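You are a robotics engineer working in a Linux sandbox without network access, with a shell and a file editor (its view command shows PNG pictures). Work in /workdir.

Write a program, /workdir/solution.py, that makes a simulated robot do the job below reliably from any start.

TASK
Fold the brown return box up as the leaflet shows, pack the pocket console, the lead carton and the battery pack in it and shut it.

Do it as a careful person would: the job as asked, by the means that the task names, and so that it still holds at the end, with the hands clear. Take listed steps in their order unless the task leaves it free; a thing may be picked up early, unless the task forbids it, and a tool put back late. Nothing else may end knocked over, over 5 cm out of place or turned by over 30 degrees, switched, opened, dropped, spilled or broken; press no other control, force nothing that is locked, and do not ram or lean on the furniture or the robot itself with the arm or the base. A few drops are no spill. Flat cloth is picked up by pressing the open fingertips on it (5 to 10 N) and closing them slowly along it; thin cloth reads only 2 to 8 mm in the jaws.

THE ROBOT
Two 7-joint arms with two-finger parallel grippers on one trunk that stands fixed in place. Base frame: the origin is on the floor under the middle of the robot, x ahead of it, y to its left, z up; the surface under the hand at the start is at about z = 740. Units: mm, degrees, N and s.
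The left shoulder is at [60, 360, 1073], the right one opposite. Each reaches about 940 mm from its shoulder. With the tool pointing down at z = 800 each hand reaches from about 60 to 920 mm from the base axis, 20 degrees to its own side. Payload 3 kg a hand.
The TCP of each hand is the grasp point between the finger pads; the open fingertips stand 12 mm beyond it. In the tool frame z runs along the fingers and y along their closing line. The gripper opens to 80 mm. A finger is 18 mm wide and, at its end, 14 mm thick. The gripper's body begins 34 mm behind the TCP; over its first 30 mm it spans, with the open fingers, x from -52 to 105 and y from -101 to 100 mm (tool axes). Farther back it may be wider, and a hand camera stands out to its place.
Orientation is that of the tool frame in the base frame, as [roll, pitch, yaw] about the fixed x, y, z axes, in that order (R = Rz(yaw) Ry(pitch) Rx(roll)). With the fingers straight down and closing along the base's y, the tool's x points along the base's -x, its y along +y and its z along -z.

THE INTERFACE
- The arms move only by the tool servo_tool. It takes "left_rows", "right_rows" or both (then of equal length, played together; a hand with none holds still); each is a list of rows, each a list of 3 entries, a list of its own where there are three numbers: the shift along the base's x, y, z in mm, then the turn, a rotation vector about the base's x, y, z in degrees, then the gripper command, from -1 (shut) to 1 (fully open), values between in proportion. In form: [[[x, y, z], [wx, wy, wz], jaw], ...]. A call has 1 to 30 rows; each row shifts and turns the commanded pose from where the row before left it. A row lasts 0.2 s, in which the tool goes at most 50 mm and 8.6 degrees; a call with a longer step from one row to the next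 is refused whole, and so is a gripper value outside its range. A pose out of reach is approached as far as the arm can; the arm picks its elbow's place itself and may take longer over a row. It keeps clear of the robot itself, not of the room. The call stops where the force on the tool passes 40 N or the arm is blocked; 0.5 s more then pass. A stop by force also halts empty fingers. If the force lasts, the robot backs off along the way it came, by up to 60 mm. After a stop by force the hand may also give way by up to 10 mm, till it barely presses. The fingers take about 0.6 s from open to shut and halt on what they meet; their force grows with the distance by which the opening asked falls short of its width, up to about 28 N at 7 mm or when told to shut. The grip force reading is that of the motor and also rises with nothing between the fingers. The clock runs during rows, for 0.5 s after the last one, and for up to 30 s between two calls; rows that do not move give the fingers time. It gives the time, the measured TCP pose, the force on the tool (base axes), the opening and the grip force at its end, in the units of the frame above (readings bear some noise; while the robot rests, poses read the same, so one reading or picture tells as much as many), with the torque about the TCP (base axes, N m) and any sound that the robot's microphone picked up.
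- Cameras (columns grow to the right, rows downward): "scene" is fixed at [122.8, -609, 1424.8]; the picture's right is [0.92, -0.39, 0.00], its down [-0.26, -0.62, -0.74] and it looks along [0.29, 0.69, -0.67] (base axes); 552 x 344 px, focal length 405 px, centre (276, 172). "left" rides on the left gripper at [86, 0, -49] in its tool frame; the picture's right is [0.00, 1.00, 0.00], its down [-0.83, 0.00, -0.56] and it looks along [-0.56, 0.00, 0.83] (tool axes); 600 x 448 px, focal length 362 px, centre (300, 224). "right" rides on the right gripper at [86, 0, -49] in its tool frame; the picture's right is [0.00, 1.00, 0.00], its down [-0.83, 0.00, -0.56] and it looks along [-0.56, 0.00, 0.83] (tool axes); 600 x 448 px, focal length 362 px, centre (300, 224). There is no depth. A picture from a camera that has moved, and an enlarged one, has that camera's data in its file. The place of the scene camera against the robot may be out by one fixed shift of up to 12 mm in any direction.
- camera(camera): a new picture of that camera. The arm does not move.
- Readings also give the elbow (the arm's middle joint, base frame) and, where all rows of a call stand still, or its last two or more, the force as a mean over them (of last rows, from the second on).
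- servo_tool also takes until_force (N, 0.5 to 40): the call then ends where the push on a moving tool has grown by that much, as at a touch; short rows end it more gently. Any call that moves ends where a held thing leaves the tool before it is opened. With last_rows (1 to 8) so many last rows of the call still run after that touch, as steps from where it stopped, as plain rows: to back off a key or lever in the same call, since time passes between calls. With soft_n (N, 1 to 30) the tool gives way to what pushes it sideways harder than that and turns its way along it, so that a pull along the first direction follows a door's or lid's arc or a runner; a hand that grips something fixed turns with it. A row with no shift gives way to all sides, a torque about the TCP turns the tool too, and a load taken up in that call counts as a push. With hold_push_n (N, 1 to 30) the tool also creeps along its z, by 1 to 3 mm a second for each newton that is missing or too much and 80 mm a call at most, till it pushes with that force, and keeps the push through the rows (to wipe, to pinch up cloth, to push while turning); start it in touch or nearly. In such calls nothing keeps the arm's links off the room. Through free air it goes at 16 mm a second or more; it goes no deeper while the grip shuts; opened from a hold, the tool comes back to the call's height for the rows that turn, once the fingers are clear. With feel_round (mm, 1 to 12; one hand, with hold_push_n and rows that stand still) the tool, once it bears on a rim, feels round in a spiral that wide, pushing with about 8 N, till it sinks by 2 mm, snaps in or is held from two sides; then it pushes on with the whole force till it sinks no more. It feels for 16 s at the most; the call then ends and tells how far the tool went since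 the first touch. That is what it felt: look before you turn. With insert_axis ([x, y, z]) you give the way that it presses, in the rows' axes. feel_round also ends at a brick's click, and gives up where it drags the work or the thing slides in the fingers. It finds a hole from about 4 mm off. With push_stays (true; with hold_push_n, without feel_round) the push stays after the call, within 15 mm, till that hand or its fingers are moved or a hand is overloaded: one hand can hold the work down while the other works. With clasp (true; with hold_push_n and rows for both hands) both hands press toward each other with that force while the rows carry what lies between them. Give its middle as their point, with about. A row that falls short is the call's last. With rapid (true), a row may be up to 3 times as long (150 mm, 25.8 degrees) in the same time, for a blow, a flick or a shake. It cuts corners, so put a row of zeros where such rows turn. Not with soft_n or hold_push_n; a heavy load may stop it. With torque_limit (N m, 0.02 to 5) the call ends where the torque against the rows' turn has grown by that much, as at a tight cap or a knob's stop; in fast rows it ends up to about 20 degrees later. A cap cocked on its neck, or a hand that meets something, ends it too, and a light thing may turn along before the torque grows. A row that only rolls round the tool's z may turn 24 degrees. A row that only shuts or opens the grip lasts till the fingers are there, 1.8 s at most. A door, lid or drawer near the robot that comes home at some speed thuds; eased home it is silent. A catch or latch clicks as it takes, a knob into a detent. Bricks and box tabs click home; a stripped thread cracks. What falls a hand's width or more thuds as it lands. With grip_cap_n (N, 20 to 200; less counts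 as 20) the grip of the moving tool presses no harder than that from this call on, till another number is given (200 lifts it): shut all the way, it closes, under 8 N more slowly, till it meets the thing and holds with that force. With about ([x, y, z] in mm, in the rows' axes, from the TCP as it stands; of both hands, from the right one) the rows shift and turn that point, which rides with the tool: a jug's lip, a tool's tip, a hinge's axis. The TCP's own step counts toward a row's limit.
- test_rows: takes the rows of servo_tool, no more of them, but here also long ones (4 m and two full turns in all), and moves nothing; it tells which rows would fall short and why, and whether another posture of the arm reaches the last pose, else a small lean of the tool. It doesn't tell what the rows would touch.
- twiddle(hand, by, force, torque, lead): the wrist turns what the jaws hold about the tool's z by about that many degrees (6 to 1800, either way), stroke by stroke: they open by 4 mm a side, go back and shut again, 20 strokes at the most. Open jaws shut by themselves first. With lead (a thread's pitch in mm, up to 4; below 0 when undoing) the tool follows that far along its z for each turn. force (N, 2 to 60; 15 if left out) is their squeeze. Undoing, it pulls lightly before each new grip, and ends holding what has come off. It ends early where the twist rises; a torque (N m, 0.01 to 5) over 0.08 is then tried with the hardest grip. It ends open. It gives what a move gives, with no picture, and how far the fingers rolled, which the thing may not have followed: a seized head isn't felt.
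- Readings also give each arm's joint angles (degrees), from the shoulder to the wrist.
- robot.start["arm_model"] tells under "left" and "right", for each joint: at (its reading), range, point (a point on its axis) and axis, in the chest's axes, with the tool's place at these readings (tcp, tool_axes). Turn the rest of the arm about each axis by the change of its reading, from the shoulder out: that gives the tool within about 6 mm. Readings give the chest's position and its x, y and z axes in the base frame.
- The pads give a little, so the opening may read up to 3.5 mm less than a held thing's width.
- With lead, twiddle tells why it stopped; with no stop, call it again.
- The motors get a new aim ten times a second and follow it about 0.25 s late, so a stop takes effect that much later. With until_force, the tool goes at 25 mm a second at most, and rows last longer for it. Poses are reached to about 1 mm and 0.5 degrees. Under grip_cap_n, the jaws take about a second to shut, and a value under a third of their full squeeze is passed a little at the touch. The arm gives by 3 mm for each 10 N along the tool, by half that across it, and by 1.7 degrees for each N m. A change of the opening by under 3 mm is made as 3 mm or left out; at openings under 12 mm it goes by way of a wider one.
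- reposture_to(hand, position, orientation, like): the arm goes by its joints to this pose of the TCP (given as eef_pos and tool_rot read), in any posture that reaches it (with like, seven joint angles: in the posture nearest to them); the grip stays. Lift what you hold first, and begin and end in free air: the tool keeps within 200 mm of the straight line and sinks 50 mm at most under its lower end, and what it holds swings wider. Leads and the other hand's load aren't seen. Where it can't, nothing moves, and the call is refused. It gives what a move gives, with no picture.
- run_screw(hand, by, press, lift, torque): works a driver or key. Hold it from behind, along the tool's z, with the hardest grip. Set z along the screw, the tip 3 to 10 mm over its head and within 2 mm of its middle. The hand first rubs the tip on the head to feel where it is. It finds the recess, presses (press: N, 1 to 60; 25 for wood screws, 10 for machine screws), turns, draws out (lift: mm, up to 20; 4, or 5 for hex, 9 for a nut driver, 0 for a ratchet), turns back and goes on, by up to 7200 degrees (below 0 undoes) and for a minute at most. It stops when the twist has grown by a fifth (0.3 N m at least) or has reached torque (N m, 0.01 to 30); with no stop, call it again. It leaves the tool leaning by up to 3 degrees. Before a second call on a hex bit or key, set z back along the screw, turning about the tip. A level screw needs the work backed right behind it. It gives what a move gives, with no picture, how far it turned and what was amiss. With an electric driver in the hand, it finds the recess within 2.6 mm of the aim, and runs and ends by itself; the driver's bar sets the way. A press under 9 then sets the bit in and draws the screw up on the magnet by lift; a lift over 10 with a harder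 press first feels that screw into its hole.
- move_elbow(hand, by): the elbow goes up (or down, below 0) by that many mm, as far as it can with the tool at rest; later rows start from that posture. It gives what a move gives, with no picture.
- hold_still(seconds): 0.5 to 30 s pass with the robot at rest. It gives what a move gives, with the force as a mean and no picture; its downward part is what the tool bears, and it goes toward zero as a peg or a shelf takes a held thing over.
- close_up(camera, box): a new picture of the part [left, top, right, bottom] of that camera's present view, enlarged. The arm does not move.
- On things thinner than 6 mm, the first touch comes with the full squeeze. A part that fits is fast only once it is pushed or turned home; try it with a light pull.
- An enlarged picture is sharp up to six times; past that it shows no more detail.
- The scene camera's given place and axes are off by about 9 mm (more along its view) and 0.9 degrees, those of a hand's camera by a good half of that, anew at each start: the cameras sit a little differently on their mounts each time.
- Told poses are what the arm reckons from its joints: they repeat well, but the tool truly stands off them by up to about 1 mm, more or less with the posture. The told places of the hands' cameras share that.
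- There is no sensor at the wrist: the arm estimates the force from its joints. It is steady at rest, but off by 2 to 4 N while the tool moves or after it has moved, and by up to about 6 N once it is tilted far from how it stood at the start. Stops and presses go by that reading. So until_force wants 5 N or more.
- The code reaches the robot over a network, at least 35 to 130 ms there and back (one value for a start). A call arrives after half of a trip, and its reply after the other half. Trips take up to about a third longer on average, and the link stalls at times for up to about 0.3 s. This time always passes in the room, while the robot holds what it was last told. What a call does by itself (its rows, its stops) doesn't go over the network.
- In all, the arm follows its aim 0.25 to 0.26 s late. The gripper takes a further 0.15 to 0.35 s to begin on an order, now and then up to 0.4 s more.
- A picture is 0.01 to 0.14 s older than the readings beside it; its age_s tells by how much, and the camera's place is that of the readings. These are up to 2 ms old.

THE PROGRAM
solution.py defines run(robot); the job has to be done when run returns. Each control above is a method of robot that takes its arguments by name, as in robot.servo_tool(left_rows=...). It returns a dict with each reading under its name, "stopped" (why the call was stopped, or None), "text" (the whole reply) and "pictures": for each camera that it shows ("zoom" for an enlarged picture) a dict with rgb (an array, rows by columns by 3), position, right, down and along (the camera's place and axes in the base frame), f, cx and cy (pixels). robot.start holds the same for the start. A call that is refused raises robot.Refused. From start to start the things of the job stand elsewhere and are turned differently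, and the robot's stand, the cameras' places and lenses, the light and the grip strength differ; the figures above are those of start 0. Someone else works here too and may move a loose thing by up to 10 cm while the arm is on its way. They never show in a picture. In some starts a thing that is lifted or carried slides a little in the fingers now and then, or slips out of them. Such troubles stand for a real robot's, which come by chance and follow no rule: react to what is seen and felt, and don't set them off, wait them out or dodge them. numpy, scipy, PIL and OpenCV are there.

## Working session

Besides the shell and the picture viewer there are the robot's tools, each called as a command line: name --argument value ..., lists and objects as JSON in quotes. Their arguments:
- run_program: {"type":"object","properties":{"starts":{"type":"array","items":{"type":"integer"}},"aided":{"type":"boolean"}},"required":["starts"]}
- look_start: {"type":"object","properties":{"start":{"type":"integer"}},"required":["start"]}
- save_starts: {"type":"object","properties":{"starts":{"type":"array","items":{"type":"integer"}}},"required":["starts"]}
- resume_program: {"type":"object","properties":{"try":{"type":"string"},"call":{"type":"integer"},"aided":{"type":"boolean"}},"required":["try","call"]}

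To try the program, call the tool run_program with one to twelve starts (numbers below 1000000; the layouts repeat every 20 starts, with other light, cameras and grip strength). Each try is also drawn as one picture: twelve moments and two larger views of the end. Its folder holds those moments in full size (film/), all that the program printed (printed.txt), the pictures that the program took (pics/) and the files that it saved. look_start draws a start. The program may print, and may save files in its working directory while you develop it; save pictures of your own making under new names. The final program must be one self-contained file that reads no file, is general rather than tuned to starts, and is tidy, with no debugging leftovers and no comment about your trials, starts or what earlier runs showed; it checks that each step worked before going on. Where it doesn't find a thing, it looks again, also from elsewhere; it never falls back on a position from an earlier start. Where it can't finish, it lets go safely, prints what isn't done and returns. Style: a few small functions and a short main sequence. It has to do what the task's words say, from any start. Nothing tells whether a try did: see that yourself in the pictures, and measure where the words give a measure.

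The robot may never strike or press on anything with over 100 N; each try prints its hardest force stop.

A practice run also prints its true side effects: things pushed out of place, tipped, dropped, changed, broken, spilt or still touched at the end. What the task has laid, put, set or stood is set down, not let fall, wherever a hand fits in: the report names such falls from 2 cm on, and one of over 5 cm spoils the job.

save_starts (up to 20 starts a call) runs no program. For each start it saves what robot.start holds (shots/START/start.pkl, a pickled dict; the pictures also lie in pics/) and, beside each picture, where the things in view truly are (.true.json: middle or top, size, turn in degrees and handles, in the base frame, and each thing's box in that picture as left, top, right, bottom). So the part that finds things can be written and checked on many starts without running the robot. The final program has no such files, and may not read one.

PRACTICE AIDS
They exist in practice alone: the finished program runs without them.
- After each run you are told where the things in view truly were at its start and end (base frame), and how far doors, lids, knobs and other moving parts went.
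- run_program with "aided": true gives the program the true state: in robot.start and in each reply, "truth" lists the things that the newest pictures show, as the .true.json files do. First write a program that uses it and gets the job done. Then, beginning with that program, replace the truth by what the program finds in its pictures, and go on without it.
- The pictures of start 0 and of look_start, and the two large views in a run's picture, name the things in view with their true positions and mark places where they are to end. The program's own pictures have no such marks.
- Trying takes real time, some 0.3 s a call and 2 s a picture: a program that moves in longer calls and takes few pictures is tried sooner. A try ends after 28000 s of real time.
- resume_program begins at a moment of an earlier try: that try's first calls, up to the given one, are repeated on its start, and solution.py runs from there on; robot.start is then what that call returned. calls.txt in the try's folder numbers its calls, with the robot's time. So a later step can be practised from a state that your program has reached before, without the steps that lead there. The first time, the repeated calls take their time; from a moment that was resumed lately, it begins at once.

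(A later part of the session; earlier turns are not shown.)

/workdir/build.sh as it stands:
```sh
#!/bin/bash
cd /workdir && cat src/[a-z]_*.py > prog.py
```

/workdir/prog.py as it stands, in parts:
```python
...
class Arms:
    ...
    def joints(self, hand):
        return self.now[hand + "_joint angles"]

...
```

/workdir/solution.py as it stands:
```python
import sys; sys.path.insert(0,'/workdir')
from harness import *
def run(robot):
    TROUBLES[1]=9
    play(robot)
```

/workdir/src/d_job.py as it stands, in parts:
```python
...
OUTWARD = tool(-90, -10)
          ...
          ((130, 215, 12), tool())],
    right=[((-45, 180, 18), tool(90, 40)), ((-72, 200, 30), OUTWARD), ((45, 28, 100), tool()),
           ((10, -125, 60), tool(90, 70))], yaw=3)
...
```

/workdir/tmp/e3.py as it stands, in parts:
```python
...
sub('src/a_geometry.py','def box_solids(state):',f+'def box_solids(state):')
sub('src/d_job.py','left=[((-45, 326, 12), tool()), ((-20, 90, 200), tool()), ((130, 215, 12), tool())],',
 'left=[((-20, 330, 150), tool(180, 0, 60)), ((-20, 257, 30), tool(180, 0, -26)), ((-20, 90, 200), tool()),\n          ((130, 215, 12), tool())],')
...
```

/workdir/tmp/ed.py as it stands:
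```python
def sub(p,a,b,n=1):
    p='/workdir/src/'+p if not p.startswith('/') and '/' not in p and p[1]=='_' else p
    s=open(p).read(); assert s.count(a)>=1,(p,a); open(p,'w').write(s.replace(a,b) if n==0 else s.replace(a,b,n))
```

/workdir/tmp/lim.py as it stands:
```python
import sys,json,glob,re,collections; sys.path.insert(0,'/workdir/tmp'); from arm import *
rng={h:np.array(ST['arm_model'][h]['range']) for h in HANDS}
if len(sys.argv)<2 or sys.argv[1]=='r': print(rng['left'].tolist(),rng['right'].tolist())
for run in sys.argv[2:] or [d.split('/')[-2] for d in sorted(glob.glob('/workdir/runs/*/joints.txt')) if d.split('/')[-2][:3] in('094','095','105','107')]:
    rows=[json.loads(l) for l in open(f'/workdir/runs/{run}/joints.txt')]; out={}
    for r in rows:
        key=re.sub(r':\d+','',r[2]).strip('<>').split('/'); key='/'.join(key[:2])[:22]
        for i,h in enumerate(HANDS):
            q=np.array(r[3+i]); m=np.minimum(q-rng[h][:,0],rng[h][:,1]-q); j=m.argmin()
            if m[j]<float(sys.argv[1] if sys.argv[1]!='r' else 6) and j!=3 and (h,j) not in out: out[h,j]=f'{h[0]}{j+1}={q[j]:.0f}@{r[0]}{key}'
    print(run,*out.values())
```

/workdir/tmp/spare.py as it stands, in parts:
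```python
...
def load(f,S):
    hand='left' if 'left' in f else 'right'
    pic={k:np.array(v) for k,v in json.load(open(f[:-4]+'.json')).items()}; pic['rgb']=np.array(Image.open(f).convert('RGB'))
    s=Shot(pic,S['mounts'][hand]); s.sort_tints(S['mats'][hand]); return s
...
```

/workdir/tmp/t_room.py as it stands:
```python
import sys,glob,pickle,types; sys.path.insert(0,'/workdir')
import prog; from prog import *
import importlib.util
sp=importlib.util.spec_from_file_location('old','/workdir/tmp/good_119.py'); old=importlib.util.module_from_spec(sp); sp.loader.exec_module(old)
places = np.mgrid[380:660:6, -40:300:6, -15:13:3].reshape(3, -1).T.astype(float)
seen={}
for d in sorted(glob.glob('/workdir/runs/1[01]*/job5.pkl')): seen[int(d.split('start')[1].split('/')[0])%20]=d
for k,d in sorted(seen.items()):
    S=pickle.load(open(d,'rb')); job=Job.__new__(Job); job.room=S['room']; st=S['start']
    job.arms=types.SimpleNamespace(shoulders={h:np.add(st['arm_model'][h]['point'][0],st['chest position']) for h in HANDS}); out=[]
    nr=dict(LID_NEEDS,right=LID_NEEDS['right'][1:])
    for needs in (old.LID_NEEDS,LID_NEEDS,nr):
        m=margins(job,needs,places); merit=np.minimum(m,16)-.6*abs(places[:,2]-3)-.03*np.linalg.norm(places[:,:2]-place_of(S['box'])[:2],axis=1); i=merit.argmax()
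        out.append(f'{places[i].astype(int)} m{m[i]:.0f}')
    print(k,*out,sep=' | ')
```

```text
truly, at the end (base frame, mm): brown return box middle [489.0, 116.0, 741.0], turned 6.0 degrees; brown return box inside top [489.0, 118.0, 743.0], turned 6.0 degrees; brown return box wall top middle [497.0, 43.0, 793.0], turned to 86.5 degrees (shut 90.0, open 0.0); brown return box lid middle [488.0, 123.0, 790.0], turned to 94.5 degrees (shut 90.0, open 0.0); order board middle [537.0, -170.0, 744.0], turned 162.0 degrees; brown return box front wall middle [497.0, 40.0, 767.0], turned to 89.4 degrees (shut 90.0, open 0.0); brown return box inner wall middle [496.0, 47.0, 768.0], turned to 92.7 degrees (shut 90.0, open 0.0); brown return box lid flap middle [496.0, 51.0, 766.0], turned to 85.3 degrees (shut 90.0, open 0.0); brown return box back wall middle [481.0, 193.0, 767.0], turned to 87.7 degrees (shut 90.0, open 0.0); brown return box left lid wing middle [398.0, 111.0, 770.0], turned to 91.9 degrees (shut 90.0, open 0.0); brown return box right lid wing middle [580.0, 131.0, 770.0], turned to 89.2 degrees (shut 90.0, open 0.0); brown return box left side middle [393.0, 106.0, 767.0], turned to 89.6 degrees (shut 90.0, open 0.0); brown return box right side middle [585.0, 127.0, 767.0], turned to 89.6 degrees (shut 90.0, open 0.0); yellow cloth middle [799.0, -263.0, 766.0], its own corners [[800.0, -281.0, 741.0], [791.0, -158.0, 741.0], [777.0, -343.0, 755.0], [820.0, -377.0, 741.0]], 20% lying open; box leaflet middle [866.0, 178.0, 873.0], turned -86.0 degrees
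truly, parts that move: brown return box right back ear turns from 90 (shut) to 0 (open) degrees: 0 at the start, -55.1 to 143.5 on the way, 89.6 at the end; brown return box right side turns from 90 (shut) to 0 (open) degrees: -0 at the start, -0 to 154.2 on the way, 89.6 at the end; brown return box back wall turns from 90 (shut) to 0 (open) degrees: -0 at the start, -2 to 90.5 on the way, 87.7 at the end; brown return box right lid wing turns from 90 (shut) to 0 (open) degrees: 0 at the start, 0 to 159 on the way, 89.2 at the end; brown return box lid turns from 90 (shut) to 0 (open) degrees: -0 at the start, -0.5 to 94.5 on the way, 94.5 at the end; brown return box right front ear turns from 90 (shut) to 0 (open) degrees: -0 at the start, -57 to 144.9 on the way, 89.6 at the end; brown return box front wall turns from 90 (shut) to 0 (open) degrees: -0 at the start, -0.4 to 90.6 on the way, 89.4 at the end; brown return box left back ear turns from 90 (shut) to 0 (open) degrees: 0 at the start, -25.8 to 145.4 on the way, 89.6 at the end

start 32: the program ran to its end; ended at 1004 s after 485 calls; force stops 0; side effects: none; picture: runs/135_start32/film.png
truly, at the start (base frame, mm): brown return box middle [489.0, 133.0, 741.0], turned 21.0 degrees; pocket console middle [513.0, -263.0, 757.0], turned 64.0 degrees; brown return box inside top [489.0, 135.0, 743.0], turned 21.0 degrees; lead carton middle [435.0, -219.0, 758.0], turned 57.0 degrees; battery pack middle [361.0, -177.0, 756.0], turned 67.0 degrees; yellow cloth middle [749.0, -313.0, 766.0], its own corners [[750.0, -331.0, 741.0], [741.0, -208.0, 741.0], [727.0, -393.0, 755.0], [770.0, -427.0, 741.0]], 20% lying open; order board middle [444.0, -224.0, 744.0], turned 61.0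 degrees; brown return box right side middle [603.0, 177.0, 741.0], turned to 0.0 degrees (shut 90.0, open 0.0); brown return box right back ear middle [567.0, 272.0, 741.0], turned to 0.0 degrees (shut 90.0, open 0.0); red power plug middle [690.0, -500.0, 746.0], turned -90.0 degrees; box leaflet middle [798.0, 67.0, 873.0], turned -110.0 degrees; brown return box back wall middle [453.0, 229.0, 741.0], turned to -0.0 degrees (shut 90.0, open 0.0); brown return box right front ear middle [640.0, 81.0, 741.0], turned to -0.0 degrees (shut 90.0, open 0.0); red power lead middle [577.0, -524.0, 743.0]; brown return box right lid wing middle [521.0, 362.0, 741.0], turned to 0.0 degrees (shut 90.0, open 0.0); red power plug middle [690.0, -548.0, 746.0], turned -90.0 degrees
truly, at the end (base frame, mm): brown return box middle [478.0, 148.0, 741.0], turned 6.0 degrees; brown return box inside top [478.0, 150.0, 743.0], turned 6.0 degrees; brown return box wall top middle [486.0, 75.0, 793.0], turned to 81.8 degrees (shut 90.0, open 0.0); brown return box lid middle [477.0, 155.0, 791.0], turned to 93.8 degrees (shut 90.0, open 0.0); brown return box front wall middle [487.0, 71.0, 767.0], turned to 89.5 degrees (shut 90.0, open 0.0); brown return box inner wall middle [486.0, 79.0, 768.0], turned to 97.3 degrees (shut 90.0, open 0.0); brown return box lid flap middle [485.0, 83.0, 768.0], turned to 86.0 degrees (shut 90.0, open 0.0); brown return box back wall middle [470.0, 225.0, 767.0], turned to 87.6 degrees (shut 90.0, open 0.0); brown return box left lid wing middle [387.0, 142.0, 771.0], turned to 91.4 degrees (shut 90.0, open 0.0); brown return box right lid wing middle [569.0, 162.0, 771.0], turned to 89.3 degrees (shut 90.0, open 0.0); brown return box left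 side middle [382.0, 137.0, 767.0], turned to 89.5 degrees (shut 90.0, open 0.0); brown return box right side middle [574.0, 158.0, 767.0], turned to 89.5 degrees (shut 90.0, open 0.0); order board middle [444.0, -224.0, 744.0], turned 61.0 degrees; box leaflet middle [798.0, 67.0, 873.0], turned -110.0 degrees
truly, parts that move: brown return box right side turns from 90 (shut) to 0 (open) degrees: 0 at the start, 0 to 154.2 on the way, 89.5 at the end; brown return box right back ear turns from 90 (shut) to 0 (open) degrees: 0 at the start, -55.9 to 145.4 on the way, 89.7 at the end; brown return box back wall turns from 90 (shut) to 0 (open) degrees: -0 at the start, -1.7 to 90.5 on the way, 87.6 at the end; brown return box right front ear turns from 90 (shut) to 0 (open) degrees: -0 at the start, -57 to 144.6 on the way, 89.6 at the end; brown return box right lid wing turns from 90 (shut) to 0 (open) degrees: 0 at the start, 0 to 156.1 on the way, 89.3 at the end; brown return box left back ear turns from 90 (shut) to 0 (open) degrees: 0 at the start, -27.4 to 144.5 on the way, 89.6 at the end; brown return box lid turns from 90 (shut) to 0 (open) degrees: 0 at the start, -0.6 to 93.8 on the way, 93.8 at the end; brown return box left side turns from 90 (shut) to 0 (open) degrees: 0 at the start, 0 to 147.6 on the way, 89.5 at the end

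start 35: the program ran to its end; ended at 943 s after 449 calls; force stops 0; side effects: none; picture: runs/135_start35/film.png
truly, at the start (base frame, mm): brown return box middle [538.0, 144.0, 741.0], turned -20.0 degrees; pocket console middle [462.0, -156.0, 757.0], turned -109.0 degrees; brown return box inside top [539.0, 145.0, 743.0], turned -20.0 degrees; lead carton middle [545.0, -189.0, 758.0], turned -116.0 degrees; battery pack middle [624.0, -221.0, 756.0], turned -106.0 degrees; order board middle [536.0, -186.0, 744.0], turned -112.0 degrees; brown return box back wall middle [573.0, 240.0, 741.0], turned to -0.0 degrees (shut 90.0, open 0.0); yellow cloth middle [799.0, -313.0, 766.0], its own corners [[800.0, -331.0, 741.0], [791.0, -208.0, 741.0], [777.0, -393.0, 755.0], [820.0, -427.0, 741.0]], 20% lying open; brown return box right back ear middle [688.0, 197.0, 741.0], turned to 0.0 degrees (shut 90.0, open 0.0); brown return box lid middle [607.0, 331.0, 741.0], turned to 0.0 degrees (shut 90.0, open 0.0); red power lead middle [627.0, -524.0, 743.0]; box leaflet middle [845.0, 230.0, 873.0], turned -90.0 degrees; brown return box right side middle [653.0, 102.0, 741.0], turned to 0.0 degrees (shut 90.0, open 0.0); brown return box left back ear middle [459.0, 281.0, 741.0], turned to 0.0 degrees (shut 90.0, open 0.0); brown return box right lid wing middle [713.0, 295.0, 741.0], turned to 0.0 degrees (shut 90.0, open 0.0); red power plug middle [740.0, -500.0, 746.0], turned -90.0 degrees
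truly, at the end (base frame, mm): brown return box inside top [508.0, 135.0, 743.0], turned 6.0 degrees; brown return box wall top middle [516.0, 60.0, 793.0], turned to 89.7 degrees (shut 90.0, open 0.0); brown return box lid middle [507.0, 140.0, 791.0], turned to 93.9 degrees (shut 90.0, open 0.0); brown return box front wall middle [516.0, 57.0, 767.0], turned to 89.4 degrees (shut 90.0, open 0.0); brown return box inner wall middle [516.0, 64.0, 767.0], turned to 89.5 degrees (shut 90.0, open 0.0); order board middle [536.0, -186.0, 744.0], turned -112.0 degrees; brown return box lid flap middle [515.0, 68.0, 767.0], turned to 85.8 degrees (shut 90.0, open 0.0); brown return box back wall middle [500.0, 210.0, 767.0], turned to 87.6 degrees (shut 90.0, open 0.0); brown return box left lid wing middle [417.0, 128.0, 771.0], turned to 92.5 degrees (shut 90.0, open 0.0); brown return box right lid wing middle [600.0, 147.0, 771.0], turned to 88.8 degrees (shut 90.0, open 0.0); brown return box left side middle [412.0, 123.0, 767.0], turned to 89.5 degrees (shut 90.0, open 0.0); brown return box right side middle [604.0, 144.0, 767.0], turned to 89.5 degrees (shut 90.0, open 0.0); box leaflet middle [845.0, 230.0, 873.0], turned -90.0 degrees; yellow cloth middle [799.0, -313.0, 766.0], its own corners [[800.0, -331.0, 741.0], [791.0, -208.0, 741.0], [777.0, -393.0, 755.0], [820.0, -427.0, 741.0]], 20% lying open
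truly, parts that move: brown return box back wall turns from 90 (shut) to 0 (open) degrees: -0 at the start, -1.6 to 90.5 on the way, 87.6 at the end; brown return box right back ear turns from 90 (shut) to 0 (open) degrees: 0 at the start, -55.4 to 144.8 on the way, 89.5 at the end; brown return box lid turns from 90 (shut) to 0 (open) degrees: 0 at the start, -0.5 to 93.9 on the way, 93.9 at the end; brown return box right side turns from 90 (shut) to 0 (open) degrees: 0 at the start, 0 to 154.2 on the way, 89.5 at the end; brown return box left back ear turns from 90 (shut) to 0 (open) degrees: 0 at the start, -25.8 to 145 on the way, 89.5 at the end; brown return box right lid wing turns from 90 (shut) to 0 (open) degrees: 0 at the start, 0 to 159.7 on the way, 88.8 at the end; brown return box left side turns from 90 (shut) to 0 (open) degrees: 0 at the start, 0 to 147 on the way, 89.5 at the end; brown return box left front ear turns from 90 (shut) to 0 (open) degrees: -0 at the start, -25.4 to 145 on the way, 89.6 at the end

start 39: the program ran to its end; ended at 968 s after 458 calls; force stops 0; side effects: none; picture: runs/135_start39/film.png
truly, at the start (base frame, mm): brown return box middle [512.0, 194.0, 741.0], turned -27.0 degrees; pocket console middle [424.0, -169.0, 757.0], turned -64.0 degrees; brown return box inside top [513.0, 196.0, 743.0], turned -27.0 degrees; lead carton middle [507.0, -133.0, 758.0], turned -71.0 degrees; battery pack middle [585.0, -99.0, 756.0], turned -61.0 degrees; brown return box right back ear middle [667.0, 231.0, 741.0], turned to 0.0 degrees (shut 90.0, open 0.0); brown return box back wall middle [558.0, 286.0, 741.0], turned to -0.0 degrees (shut 90.0, open 0.0); brown return box right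 lid wing middle [702.0, 326.0, 741.0], turned to 0.0 degrees (shut 90.0, open 0.0); brown return box right side middle [622.0, 140.0, 741.0], turned to 0.0 degrees (shut 90.0, open 0.0); brown return box lid middle [601.0, 373.0, 741.0], turned to 0.0 degrees (shut 90.0, open 0.0); order board middle [497.0, -137.0, 744.0], turned -67.0 degrees; yellow cloth middle [799.0, -263.0, 766.0], its own corners [[800.0, -281.0, 741.0], [791.0, -158.0, 741.0], [777.0, -343.0, 755.0], [820.0, -377.0, 741.0]], 20% lying open; brown return box lid flap middle [643.0, 455.0, 741.0], turned to 0.0 degrees (shut 90.0, open 0.0); brown return box left back ear middle [449.0, 340.0, 741.0], turned to 0.0 degrees (shut 90.0, open 0.0); box leaflet middle [885.0, 104.0, 873.0], turned -92.0 degrees; brown return box left lid wing middle [503.0, 425.0, 741.0], turned to 0.0 degrees (shut 90.0, open 0.0)
truly, at the end (base frame, mm): brown return box middle [497.0, 139.0, 741.0], turned 6.0 degrees; brown return box wall top middle [505.0, 66.0, 793.0], turned to 86.1 degrees (shut 90.0, open 0.0); order board middle [497.0, -137.0, 744.0], turned -67.0 degrees; brown return box lid middle [496.0, 146.0, 791.0], turned to 93.6 degrees (shut 90.0, open 0.0); brown return box front wall middle [505.0, 63.0, 767.0], turned to 89.4 degrees (shut 90.0, open 0.0); brown return box inner wall middle [504.0, 70.0, 768.0], turned to 93.1 degrees (shut 90.0, open 0.0); brown return box lid flap middle [504.0, 74.0, 768.0], turned to 86.2 degrees (shut 90.0, open 0.0); brown return box back wall middle [488.0, 216.0, 767.0], turned to 87.6 degrees (shut 90.0, open 0.0); brown return box left lid wing middle [405.0, 134.0, 771.0], turned to 91.5 degrees (shut 90.0, open 0.0); brown return box right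 lid wing middle [588.0, 153.0, 771.0], turned to 89.2 degrees (shut 90.0, open 0.0); brown return box left side middle [400.0, 129.0, 767.0], turned to 89.4 degrees (shut 90.0, open 0.0); brown return box right side middle [593.0, 150.0, 767.0], turned to 89.4 degrees (shut 90.0, open 0.0); yellow cloth middle [799.0, -263.0, 766.0], its own corners [[800.0, -281.0, 741.0], [791.0, -158.0, 741.0], [777.0, -343.0, 755.0], [820.0, -377.0, 741.0]], 20% lying open; box leaflet middle [885.0, 104.0, 873.0], turned -92.0 degrees
truly, parts that move: brown return box right back ear turns from 90 (shut) to 0 (open) degrees: 0 at the start, -54.9 to 144.6 on the way, 89.5 at the end; brown return box back wall turns from 90 (shut) to 0 (open) degrees: -0 at the start, -1.6 to 90.5 on the way, 87.6 at the end; brown return box right lid wing turns from 90 (shut) to 0 (open) degrees: 0 at the start, 0 to 157.8 on the way, 89.2 at the end; brown return box right side turns from 90 (shut) to 0 (open) degrees: 0 at the start, 0 to 154.1 on the way, 89.4 at the end; brown return box lid turns from 90 (shut) to 0 (open) degrees: 0 at the start, -0.5 to 93.6 on the way, 93.6 at the end; brown return box lid flap turns from 90 (shut) to 0 (open) degrees: 0 at the start, -38 to 114.5 on the way, 86.2 at the end; brown return box left back ear turns from 90 (shut) to 0 (open) degrees: 0 at the start, -25.2 to 145.6 on the way, 89.5 at the end; brown return box left lid wing turns from 90 (shut) to 0 (open) degrees: 0 at the start, 0 to 156.3 on the way, 91.5 at the end

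start 31: the program ran to its end; ended at 973 s after 463 calls; force stops 0; side effects: none; picture: runs/135_start31/film.png
truly, at the start (base frame, mm): brown return box middle [543.0, 212.0, 741.0], turned 24.0 degrees; pocket console middle [570.0, -139.0, 757.0], turned -114.0 degrees; brown return box inside top [542.0, 213.0, 743.0], turned 24.0 degrees; lead carton middle [650.0, -180.0, 758.0], turned -121.0 degrees; battery pack middle [726.0, -218.0, 756.0], turned -111.0 degrees; order board middle [641.0, -175.0, 744.0], turned -117.0 degrees; brown return box back wall middle [502.0, 305.0, 741.0], turned to -0.0 degrees (shut 90.0, open 0.0); brown return box right back ear middle [614.0, 354.0, 741.0], turned to 0.0 degrees (shut 90.0, open 0.0); brown return box right side middle [655.0, 261.0, 741.0], turned to -0.0 degrees (shut 90.0, open 0.0); brown return box left back ear middle [390.0, 256.0, 741.0], turned to 0.0 degrees (shut 90.0, open 0.0); brown return box left side middle [431.0, 163.0, 741.0], turned to 0.0 degrees (shut 90.0, open 0.0); brown return box lid middle [463.0, 394.0, 741.0], turned to -0.0 degrees (shut 90.0, open 0.0); brown return box front wall middle [584.0, 118.0, 741.0], turned to -0.0 degrees (shut 90.0, open 0.0); brown return box inner wall middle [607.0, 66.0, 741.0], turned to -0.0 degrees (shut 90.0, open 0.0); brown return box right lid wing middle [564.0, 442.0, 741.0], turned to 0.0 degrees (shut 90.0, open 0.0); brown return box wall top middle [596.0, 92.0, 741.0], turned to -0.0 degrees (shut 90.0, open 0.0)
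truly, at the end (base frame, mm): brown return box middle [522.0, 133.0, 741.0], turned 6.0 degrees; brown return box inside top [521.0, 135.0, 743.0], turned 6.0 degrees; brown return box wall top middle [529.0, 60.0, 793.0], turned to 89.6 degrees (shut 90.0, open 0.0); brown return box lid middle [521.0, 140.0, 790.0], turned to 94.3 degrees (shut 90.0, open 0.0); brown return box front wall middle [529.0, 57.0, 767.0], turned to 89.4 degrees (shut 90.0, open 0.0); brown return box inner wall middle [529.0, 64.0, 767.0], turned to 89.6 degrees (shut 90.0, open 0.0); brown return box lid flap middle [528.0, 68.0, 766.0], turned to 85.4 degrees (shut 90.0, open 0.0); brown return box back wall middle [514.0, 210.0, 767.0], turned to 87.6 degrees (shut 90.0, open 0.0); order board middle [641.0, -175.0, 744.0], turned -117.0 degrees; brown return box left lid wing middle [430.0, 129.0, 770.0], turned to 91.2 degrees (shut 90.0, open 0.0); brown return box right lid wing middle [613.0, 147.0, 770.0], turned to 89.2 degrees (shut 90.0, open 0.0); brown return box left side middle [425.0, 123.0, 767.0], turned to 89.6 degrees (shut 90.0, open 0.0); brown return box right side middle [618.0, 143.0, 767.0], turned to 89.6 degrees (shut 90.0, open 0.0)
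truly, parts that move: brown return box back wall turns from 90 (shut) to 0 (open) degrees: -0 at the start, -1.7 to 90.5 on the way, 87.6 at the end; brown return box right back ear turns from 90 (shut) to 0 (open) degrees: 0 at the start, -55.2 to 144.6 on the way, 89.5 at the end; brown return box right side turns from 90 (shut) to 0 (open) degrees: -0 at the start, -0 to 154 on the way, 89.6 at the end; brown return box left back ear turns from 90 (shut) to 0 (open) degrees: 0 at the start, -24.5 to 145.6 on the way, 89.5 at the end; brown return box left side turns from 90 (shut) to 0 (open) degrees: 0 at the start, 0 to 146.6 on the way, 89.6 at the end; brown return box lid turns from 90 (shut) to 0 (open) degrees: -0 at the start, -0.6 to 94.3 on the way, 94.3 at the end; brown return box front wall turns from 90 (shut) to 0 (open) degrees: -0 at the start, -0 to 90.5 on the way, 89.4 at the end; brown return box inner wall turns from 90 (shut) to 0 (open) degrees: -0 at the start, -0 to 109.7 on the way, 89.6 at the end
```

```bash
cd /workdir; mkdir -p tmp/src_135 && cp src/*.py tmp/src_135/ && cp prog.py tmp/good_135.py; ./lb 10 120 8 | grep -v "back=88"; python3 tmp/lim.py 5 $(ls runs | grep ^135_) 2>&1 | awk 'NF>1'; python3 - <<'E'
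import json,glob,re
for d in sorted(glob.glob('runs/135_*')):
    s=''
    for l in open(d+'/joints.txt'):
        w=json.loads(l)[2]
        m=re.match(r'<seat_tabs:(\d+)(/\w+:\d+)?(/hover:\d+)?>',w)
        if m:
            if not s: base=int(m[1])
            k=int(m[1])-base
            s+={0:'h',3:'g',4:'U',7:'p',10:'q',11:'.'}.get(k,'?')
    print(d[9:],re.sub(r'p+','P',re.sub(r'q+','Q',s)),end='; ')
E
```

```text
#### 135_start22 0 20 51 133 181 243 253 277 360 381 446 479 
#### 135_start23 0 20 37 119 166 254 263 286 395 417 474 504 
#### 135_start24 0 19 35 114 160 221 231 256 372 394 454 484 
 #260 right SHORT (row 14: the arm would meet the robot's body; short by 14.0 mm and 0.0 degrees) <pry_up:722/catch_edge
PRINT Looking again: the right hand fell short
 #261 right SHORT (row 6: the arm would meet the other arm; short by 15.0 mm and 0.0 degrees) <let_go:1262/rise:295>
 #278 right SHORT (row 14: the arm would meet the robot's body; short by 9.0 mm and 0.0 degrees) <pry_up:722/catch_edge:
PRINT Looking again: the right hand fell short
 #279 right SHORT (row 7: the arm would meet the other arm; short by 12.0 mm and 0.0 degrees) <let_go:1262/rise:295>
 #405 MOVED  console (1,4,0)
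 #438 MOVED ery pack (-33,-40,0)
#### 135_start27 0 21 50 132 179 241 251 273 359 380 437 471 
#273 err[3.3 0.8 0.9] fs=89 top=80(88) inner=100(92) back=3 lid=6 flap=58
#### 135_start28 0 21 47 146 194 255 265 289 371 392 454 484 
#### 135_start29 0 20 38 116 164 224 235 260 344 364 424 455 
#### 135_start31 0 20 36 117 167 230 240 264 353 376 432 463 
 #387 MOVED  console (-4,2,0)
#### 135_start32 0 23 48 127 172 255 265 289 376 397 454 485 
#### 135_start35 0 20 36 114 160 220 230 253 338 361 415 449 
#### 135_start39 0 22 30 110 159 230 240 264 347 369 428 458 
start22 hhgggPQ.; start23 hhgggPgggPgggPQ.; start24 hhgggPQ.; start27 hgggPQ.; start28 hhgggPQ.; start29 hhgggPQ.; start31 hhhgggPQ.; start32 hhgggPgggPgggPQ.; start35 hhgggPQ.; start39 hhgggPgggPQ.; 
```

```bash
cd /workdir && python3 - <<'E'
import json,glob,re,collections
res=collections.defaultdict(list)
for d in sorted(glob.glob('runs/1[013]*/joints.txt')):
    seq=[json.loads(l)[2] for l in open(d)]
    s=[re.match(r'<seat_tabs:(\d+)/press_and_rock:(\d+)>',w) for w in seq]; s=[(int(m[1]),int(m[2])) for m in s if m]
    if not s or not any('survey' in w for w in seq): continue
    a=min(x for x,_ in s); b=min(y for _,y in s)
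    n=sum(1 for i,(x,y) in enumerate(s) if x==a and y==b and (i==0 or s[i-1]!=(x,y)))
    res[d[5:8]].append(f"{d.split('start')[1].split('/')[0]}:{n}")
for k,v in res.items(): print(k,*v)
print()
for d in sorted(glob.glob('runs/13[05]*/joints.txt')+glob.glob('runs/118*/joints.txt')):
    import pickle,os
    S=pickle.load(open(d.replace('joints.txt','job7.pkl'),'rb')); b=S['box']
    rows=[json.loads(l) for l in open(d)]; rows=[r for r in rows if r[0]>S['n'] and 'catch_edge' in r[2]][:2 if '24' not in d else 9]
    if b['y']>135: print(d[5:-11],round(b['x']),round(b['y']),round(b['yaw']),*[f"#{r[0]} {[round(x) for x in r[4]]} E{[round(x) for x in r[6]]}" for r in rows[1:]])
E
awk '/^== 7/{p=1} /^== 8/{p=0} p' runs/135_start24/log.txt | cut -c1-200
```

```text
105 13:1 14:1 15:1 16:1
107 21:1 37:1 39:4
112 20:1 23:2 24:1 27:1 28:1 32:1 42:3 59:1
113 26:1 29:1 30:1 31:1 33:1 34:1 35:1 41:2 56:1 57:1 58:1
118 64:1 67:1 68:1 69:1 71:1 72:1 73:1 75:1 78:1 79:1
130 1:1 14:1 16:1 17:1 25:1 3:1 30:1 38:1 72:1 8:1
135 22:1 23:3 24:1 27:1 28:1 29:1 31:1 32:3 35:1 39:2

118_start64 437 169 4 #266 [56, 58, 20, 83, -23, 33, -9] E[207, -87, 1175]
118_start68 468 146 4 #266 [57, 54, 15, 88, -15, 32, -16] E[206, -94, 1195]
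118_start72 436 172 3 #281 [58, 57, 19, 82, -20, 35, -11] E[200, -84, 1178]
118_start73 435 171 4 #254 [68, 55, 6, 84, -2, 33, -20] E[165, -73, 1188]
130_start72 433 172 3 #339 [62, 56, 14, 83, -14, 33, -13] E[185, -79, 1182]
130_start8 433 173 3 #266 [62, 56, 14, 83, -13, 33, -14] E[185, -79, 1184]
135_start22 480 156 3 #283 [57, 56, 15, 83, -14, 34, -18] E[207, -90, 1184]
135_start24 430 181 4 #278 [53, 60, 27, 80, -30, 38, -4] E[217, -90, 1169] #294 [52, 62, 29, 78, -34, 39, -2] E[221, -89, 1159] #295 [62, 58, 15, 79, -15, 35, -12] E[185, -76, 1174] #296 [62, 58, 15, 79, -15, 35, -12] E[186, -75, 1173] #297 [63, 59, 14, 78, -15, 35, -12] E[186, -73, 1166] #298 [63, 60, 14, 78, -15, 34, -12] E[186, -72, 1163] #299 [62, 60, 14, 78, -15, 35, -12] E[187, -72, 1162] #300 [62, 60, 14, 77, -15, 35, -13] E[190, -73, 1159]
135_start27 530 136 4 #279 [51, 58, 18, 82, -17, 34, -21] E[236, -104, 1174]
135_start28 456 172 3 #295 [60, 57, 15, 81, -15, 35, -15] E[198, -83, 1176]
135_start31 517 143 4 #271 [51, 57, 19, 82, -18, 35, -19] E[233, -104, 1179]
135_start32 475 165 4 #295 [57, 59, 17, 80, -17, 34, -16] E[211, -87, 1170]
135_start35 504 148 3 #259 [66, 55, 2, 83, 5, 33, -30] E[182, -79, 1187]
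135_start39 492 151 3 #271 [58, 56, 14, 83, -11, 34, -20] E[208, -91, 1184]
== 7 fold the wings from call 256
 #260 right SHORT (row 14: the arm would meet the robot's body; short by 14.0 mm and 0.0 degrees) <pry_up:722/catch_edge:709>
 J (-11,22,3,145,54,23,34) (52,59,28,80,-32,39,-4) E (254,394,1333) (220,-93,1172) P (466,411,757) (261,364,782)
PRINT Looking again: the right hand fell short
 #261 right SHORT (row 6: the arm would meet the other arm; short by 15.0 mm and 0.0 degrees) <let_go:1262/rise:295>
 J (-11,22,3,145,54,23,34) (40,58,46,82,-46,49,2) E (254,394,1333) (250,-122,1191) P (466,411,757) (261,364,856)
#274 
 #278 right SHORT (row 14: the arm would meet the robot's body; short by 9.0 mm and 0.0 degrees) <pry_up:722/catch_edge:709>
 J (-8,23,0,144,55,24,32) (53,60,27,80,-30,38,-4) E (256,388,1333) (217,-90,1169) P (468,411,757) (261,366,778)
PRINT Looking again: the right hand fell short
 #279 right SHORT (row 7: the arm would meet the other arm; short by 12.0 mm and 0.0 degrees) <let_go:1262/rise:295>
 J (-8,23,0,144,55,24,32) (40,58,46,81,-45,50,3) E (256,388,1333) (249,-122,1191) P (468,411,757) (262,366,861)
#291 
#311 
#334 back=6 fw=35
#355 fw=93
#372 (435,163,4) nw=93 fw=89
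```

```bash
cd /workdir && python3 - <<'E'
import sys; sys.path.insert(0,'tmp')
from ed import sub
sub('src/d_job.py','((-72, 200, 30), OUTWARD)','((-72, 212, 30), OUTWARD)')
E
./build.sh; python3 tmp/t_room.py | awk -F'|' '{printf "%s|%s|%s\n",$1,$2,$3}' | paste - - ; grep -h -A3 "^== 5" runs/135_start2[48]/log.txt runs/135_start32/log.txt | cut -c1-60
```

```text
0 | [434 164   3] m18 | [434 164   3] m18 	1 | [482  38   3] m17 | [428  38   3] m21 
2 | [470 146   3] m16 | [476 152   3] m16 	3 | [560  80   3] m8 | [566  98   3] m17 
4 | [434 170   3] m17 | [434 170   3] m17 	5 | [458  68   3] m16 | [458  68   3] m16 
6 | [506  56   3] m41 | [506  56   3] m41 	7 | [524  98   3] m19 | [530 122   3] m17 
8 | [464 146   3] m17 | [464 146   3] m17 	9 | [482 134   3] m17 | [488 146   3] m16 
10 | [518  80   3] m36 | [518  80   3] m44 	11 | [524  98   3] m19 | [530 122   3] m17 
12 | [434 170   3] m17 | [434 170   3] m17 	13 | [434 170   3] m17 | [434 170   3] m17 
14 | [428 -16   3] m14 | [380  32   3] m18 	15 | [494 128   3] m16 | [500 140   3] m16 
16 | [458 116   3] m16 | [458 116   3] m16 	17 | [428  44   3] m9 | [380  68   3] m17 
18 | [524  98   3] m19 | [530 122   3] m17 	19 | [482 134   3] m17 | [488 146   3] m16 
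== 5 make room for the lid from call 221
#231 (432,182,3) 
== 6 fold the back wall and the flap from call 231
#256 fs=89 top=84(88) inner=95 back=3 lid=6 flap=58
--
== 5 make room for the lid from call 255
#265 (457,172,3) 
== 6 fold the back wall and the flap from call 265
#289 fs=89 top=87 inner=92 back=3 lid=7 flap=58
--
== 5 make room for the lid from call 255
#265 (475,165,4) 
== 6 fold the back wall and the flap from call 265
#289 top=77(88) inner=102(92) back=3 lid=6 flap=58
```

```bash
cd /workdir && ./build.sh && wc -l prog.py && diff prog.py tmp/good_135.py; sed -n 1,80p prog.py
```

```text
1294 prog.py
608c608
<     right=[((-45, 180, 18), tool(90, 40)), ((-72, 212, 30), OUTWARD), ((45, 28, 100), tool()),
---
>     right=[((-45, 180, 18), tool(90, 40)), ((-72, 200, 30), OUTWARD), ((45, 28, 100), tool()),
"""Folds the brown return box, packs the console, the carton and the battery in it and shuts it.

Lengths are in mm, angles in degrees. The box frame has its origin on the table under the middle of
the base: u runs along the front wall, away from the robot, v towards the lid and z up.
"""
from collections import namedtuple
from contextlib import contextmanager, suppress

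import cv2
import numpy as np
from scipy import ndimage, optimize
from scipy.spatial.transform import Rotation

TABLE = 740.0
WRIST = 207.0  # from the TCP back to the wrist
HANDS = ("left", "right")
SIDE = {"left": 1, "right": -1}
OTHER = {"left": "right", "right": "left"}
Pose = namedtuple("Pose", "p R gap")


class Trouble(Exception):
    """A step did not work."""


# ---------------------------------------------------------------- geometry

def unit(angle):
    return np.array([np.cos(np.radians(angle)), np.sin(np.radians(angle))])


def turn(vector):
    return cv2.Rodrigues(np.radians(np.asarray(vector, float)))[0]


def turn_between(start, end):
    return Rotation.from_matrix(end @ start.T).as_rotvec(degrees=True)


def wrap(angle, period=360):
    return (angle + period / 2) % period - period / 2


def tool(heading=180, lean=0, roll=0):
    """Fingers down, camera towards heading; the hand leans away from the camera and rolls sideways."""
    return turn([0, 0, heading]) @ turn([roll, 0, 0]) @ turn([0, -lean, 0]) @ np.diag([1.0, -1, -1])


def put(point, R, gap, part=(0, 0, 12)):
    """The pose that brings a part of the hand (in tool axes; the fingertips' middle) to a point."""
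    return Pose(np.asarray(point, float) - R @ np.asarray(part, float), R, gap)


def shifted(pose, by=(0, 0, 0), gap=None):
    return Pose(pose.p + by, pose.R, pose.gap if gap is None else gap)


def raised(pose, height):
    return shifted(pose, (0, 0, max(height - pose.p[2], 0)))


def to_base(place, points):
    """Points of a frame on the table at place (x, y, yaw), in the base frame."""
    return np.asarray(points, float) @ turn([0, 0, place[2]]).T + [place[0], place[1], TABLE]


def to_frame(place, points):
    return (np.asarray(points, float) - [place[0], place[1], TABLE]) @ turn([0, 0, place[2]])


def block(xs, ys, zs):
    return np.array([[(x, y, z) for x, y in ((xs[0], ys[0]), (xs[1], ys[0]), (xs[1], ys[1]), (xs[0], ys[1]))]
                     for z in zs], float)


# ---------------------------------------------------------------- the box

def strip(half, v0, v1, end=None):
    return [(-half, v0), (half, v0), (end or half, v1), (-(end or half), v1)]
```

```bash
cd /workdir && cp prog.py solution.py && python3 -m py_compile solution.py && ls -lt --time-style=full-iso runs | head -5
```

```text
total 896
drwxr-xr-x 4 agent agent 4096 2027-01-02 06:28:54.034670914 +0000 135_start23
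drwxr-xr-x 4 agent agent 4096 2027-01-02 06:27:56.734668819 +0000 135_start32
drwxr-xr-x 4 agent agent 4096 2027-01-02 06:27:10.034667112 +0000 135_start22
drwxr-xr-x 4 agent agent 4096 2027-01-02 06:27:09.030667076 +0000 135_start24
```

run_program --starts '[80]'

```text
start 80: the program ran to its end; ended at 987 s after 484 calls; force stops 2, the hardest at 65 N; side effects: none; picture: runs/136_start80/film.png
truly, at the start (base frame, mm): brown return box middle [416.0, 124.0, 741.0], turned -13.0 degrees; pocket console middle [365.0, -288.0, 757.0], turned -9.0 degrees; brown return box inside top [417.0, 126.0, 743.0], turned -13.0 degrees; lead carton middle [384.0, -200.0, 758.0], turned -16.0 degrees; battery pack middle [403.0, -117.0, 756.0], turned -6.0 degrees; brown return box right back ear middle [558.0, 196.0, 741.0], turned to 0.0 degrees (shut 90.0, open 0.0); box leaflet middle [769.0, 80.0, 873.0], turned -90.0 degrees; brown return box right lid wing middle [570.0, 297.0, 741.0], turned to 0.0 degrees (shut 90.0, open 0.0); brown return box right side middle [536.0, 97.0, 741.0], turned to 0.0 degrees (shut 90.0, open 0.0); brown return box back wall middle [439.0, 224.0, 741.0], turned to -0.0 degrees (shut 90.0, open 0.0); brown return box lid middle [460.0, 318.0, 741.0], turned to 0.0 degrees (shut 90.0, open 0.0); order board middle [382.0, -209.0, 744.0], turned -12.0 degrees; brown return box lid flap middle [481.0, 409.0, 741.0], turned to 0.0 degrees (shut 90.0, open 0.0); brown return box right front ear middle [513.0, -3.0, 741.0], turned to -0.0 degrees (shut 90.0, open 0.0); brown return box inner wall middle [381.0, -32.0, 741.0], turned to -0.0 degrees (shut 90.0, open 0.0); brown return box left lid wing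 middle [352.0, 346.0, 741.0], turned to 0.0 degrees (shut 90.0, open 0.0)
truly, at the end (base frame, mm): brown return box middle [449.0, 150.0, 741.0], turned 6.0 degrees; brown return box wall top middle [457.0, 76.0, 793.0], turned to 89.0 degrees (shut 90.0, open 0.0); brown return box lid middle [448.0, 157.0, 791.0], turned to 93.5 degrees (shut 90.0, open 0.0); brown return box front wall middle [457.0, 73.0, 767.0], turned to 89.4 degrees (shut 90.0, open 0.0); brown return box inner wall middle [456.0, 80.0, 768.0], turned to 90.2 degrees (shut 90.0, open 0.0); brown return box lid flap middle [456.0, 85.0, 769.0], turned to 86.2 degrees (shut 90.0, open 0.0); brown return box back wall middle [440.0, 227.0, 767.0], turned to 87.6 degrees (shut 90.0, open 0.0); brown return box left lid wing middle [357.0, 144.0, 772.0], turned to 91.4 degrees (shut 90.0, open 0.0); brown return box right lid wing middle [540.0, 164.0, 772.0], turned to 89.1 degrees (shut 90.0, open 0.0); brown return box left side middle [352.0, 139.0, 767.0], turned to 89.4 degrees (shut 90.0, open 0.0); brown return box right side middle [545.0, 160.0, 767.0], turned to 89.4 degrees (shut 90.0, open 0.0); order board middle [382.0, -209.0, 744.0], turned -12.0 degrees; box leaflet middle [774.0, 79.0, 873.0], turned -91.0 degrees
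truly, parts that move: brown return box right back ear turns from 90 (shut) to 0 (open) degrees: 0 at the start, -55.3 to 143.7 on the way, 89.5 at the end; brown return box right lid wing turns from 90 (shut) to 0 (open) degrees: 0 at the start, 0 to 157.9 on the way, 89.1 at the end; brown return box right side turns from 90 (shut) to 0 (open) degrees: 0 at the start, 0 to 154.7 on the way, 89.4 at the end; brown return box back wall turns from 90 (shut) to 0 (open) degrees: -0 at the start, -1.7 to 90.5 on the way, 87.6 at the end; brown return box lid turns from 90 (shut) to 0 (open) degrees: 0 at the start, -0.5 to 93.5 on the way, 93.5 at the end; brown return box lid flap turns from 90 (shut) to 0 (open) degrees: 0 at the start, -50.7 to 115 on the way, 86.2 at the end; brown return box right front ear turns from 90 (shut) to 0 (open) degrees: -0 at the start, -58.7 to 144.6 on the way, 89.6 at the end; brown return box inner wall turns from 90 (shut) to 0 (open) degrees: -0 at the start, -0 to 112.2 on the way, 90.2 at the end
Looking again: a move was stopped: stopped in row 4 (left hand): the arm was blocked (arm near the other arm); the commanded pose is now the measured one
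Looking again: a move was stopped: stopped in row 3 (right hand): the force on the tool passed its limit at 65 N (the readings are from after the stop); the commanded pose is now the measured one
The box is folded, packed and shut.
```

```bash
cd /workdir && cat runs/136_start80/printed.txt; grep -n -i -E "stop|block" runs/136_start80/calls.txt | grep -v -i "touch" | cut -c1-260 | head -40; ls runs/136_start80; wc -l runs/136_start80/calls.txt
```

```text
Looking again: a move was stopped: stopped in row 4 (left hand): the arm was blocked (arm near the other arm); the commanded pose is now the measured one
Looking again: a move was stopped: stopped in row 3 (right hand): the force on the tool passed its limit at 65 N (the readings are from after the stop); the commanded pose is now the measured one
The box is folded, packed and shut.
calls.txt
film
film.png
pics
printed.txt
solution.py
483 runs/136_start80/calls.txt
```

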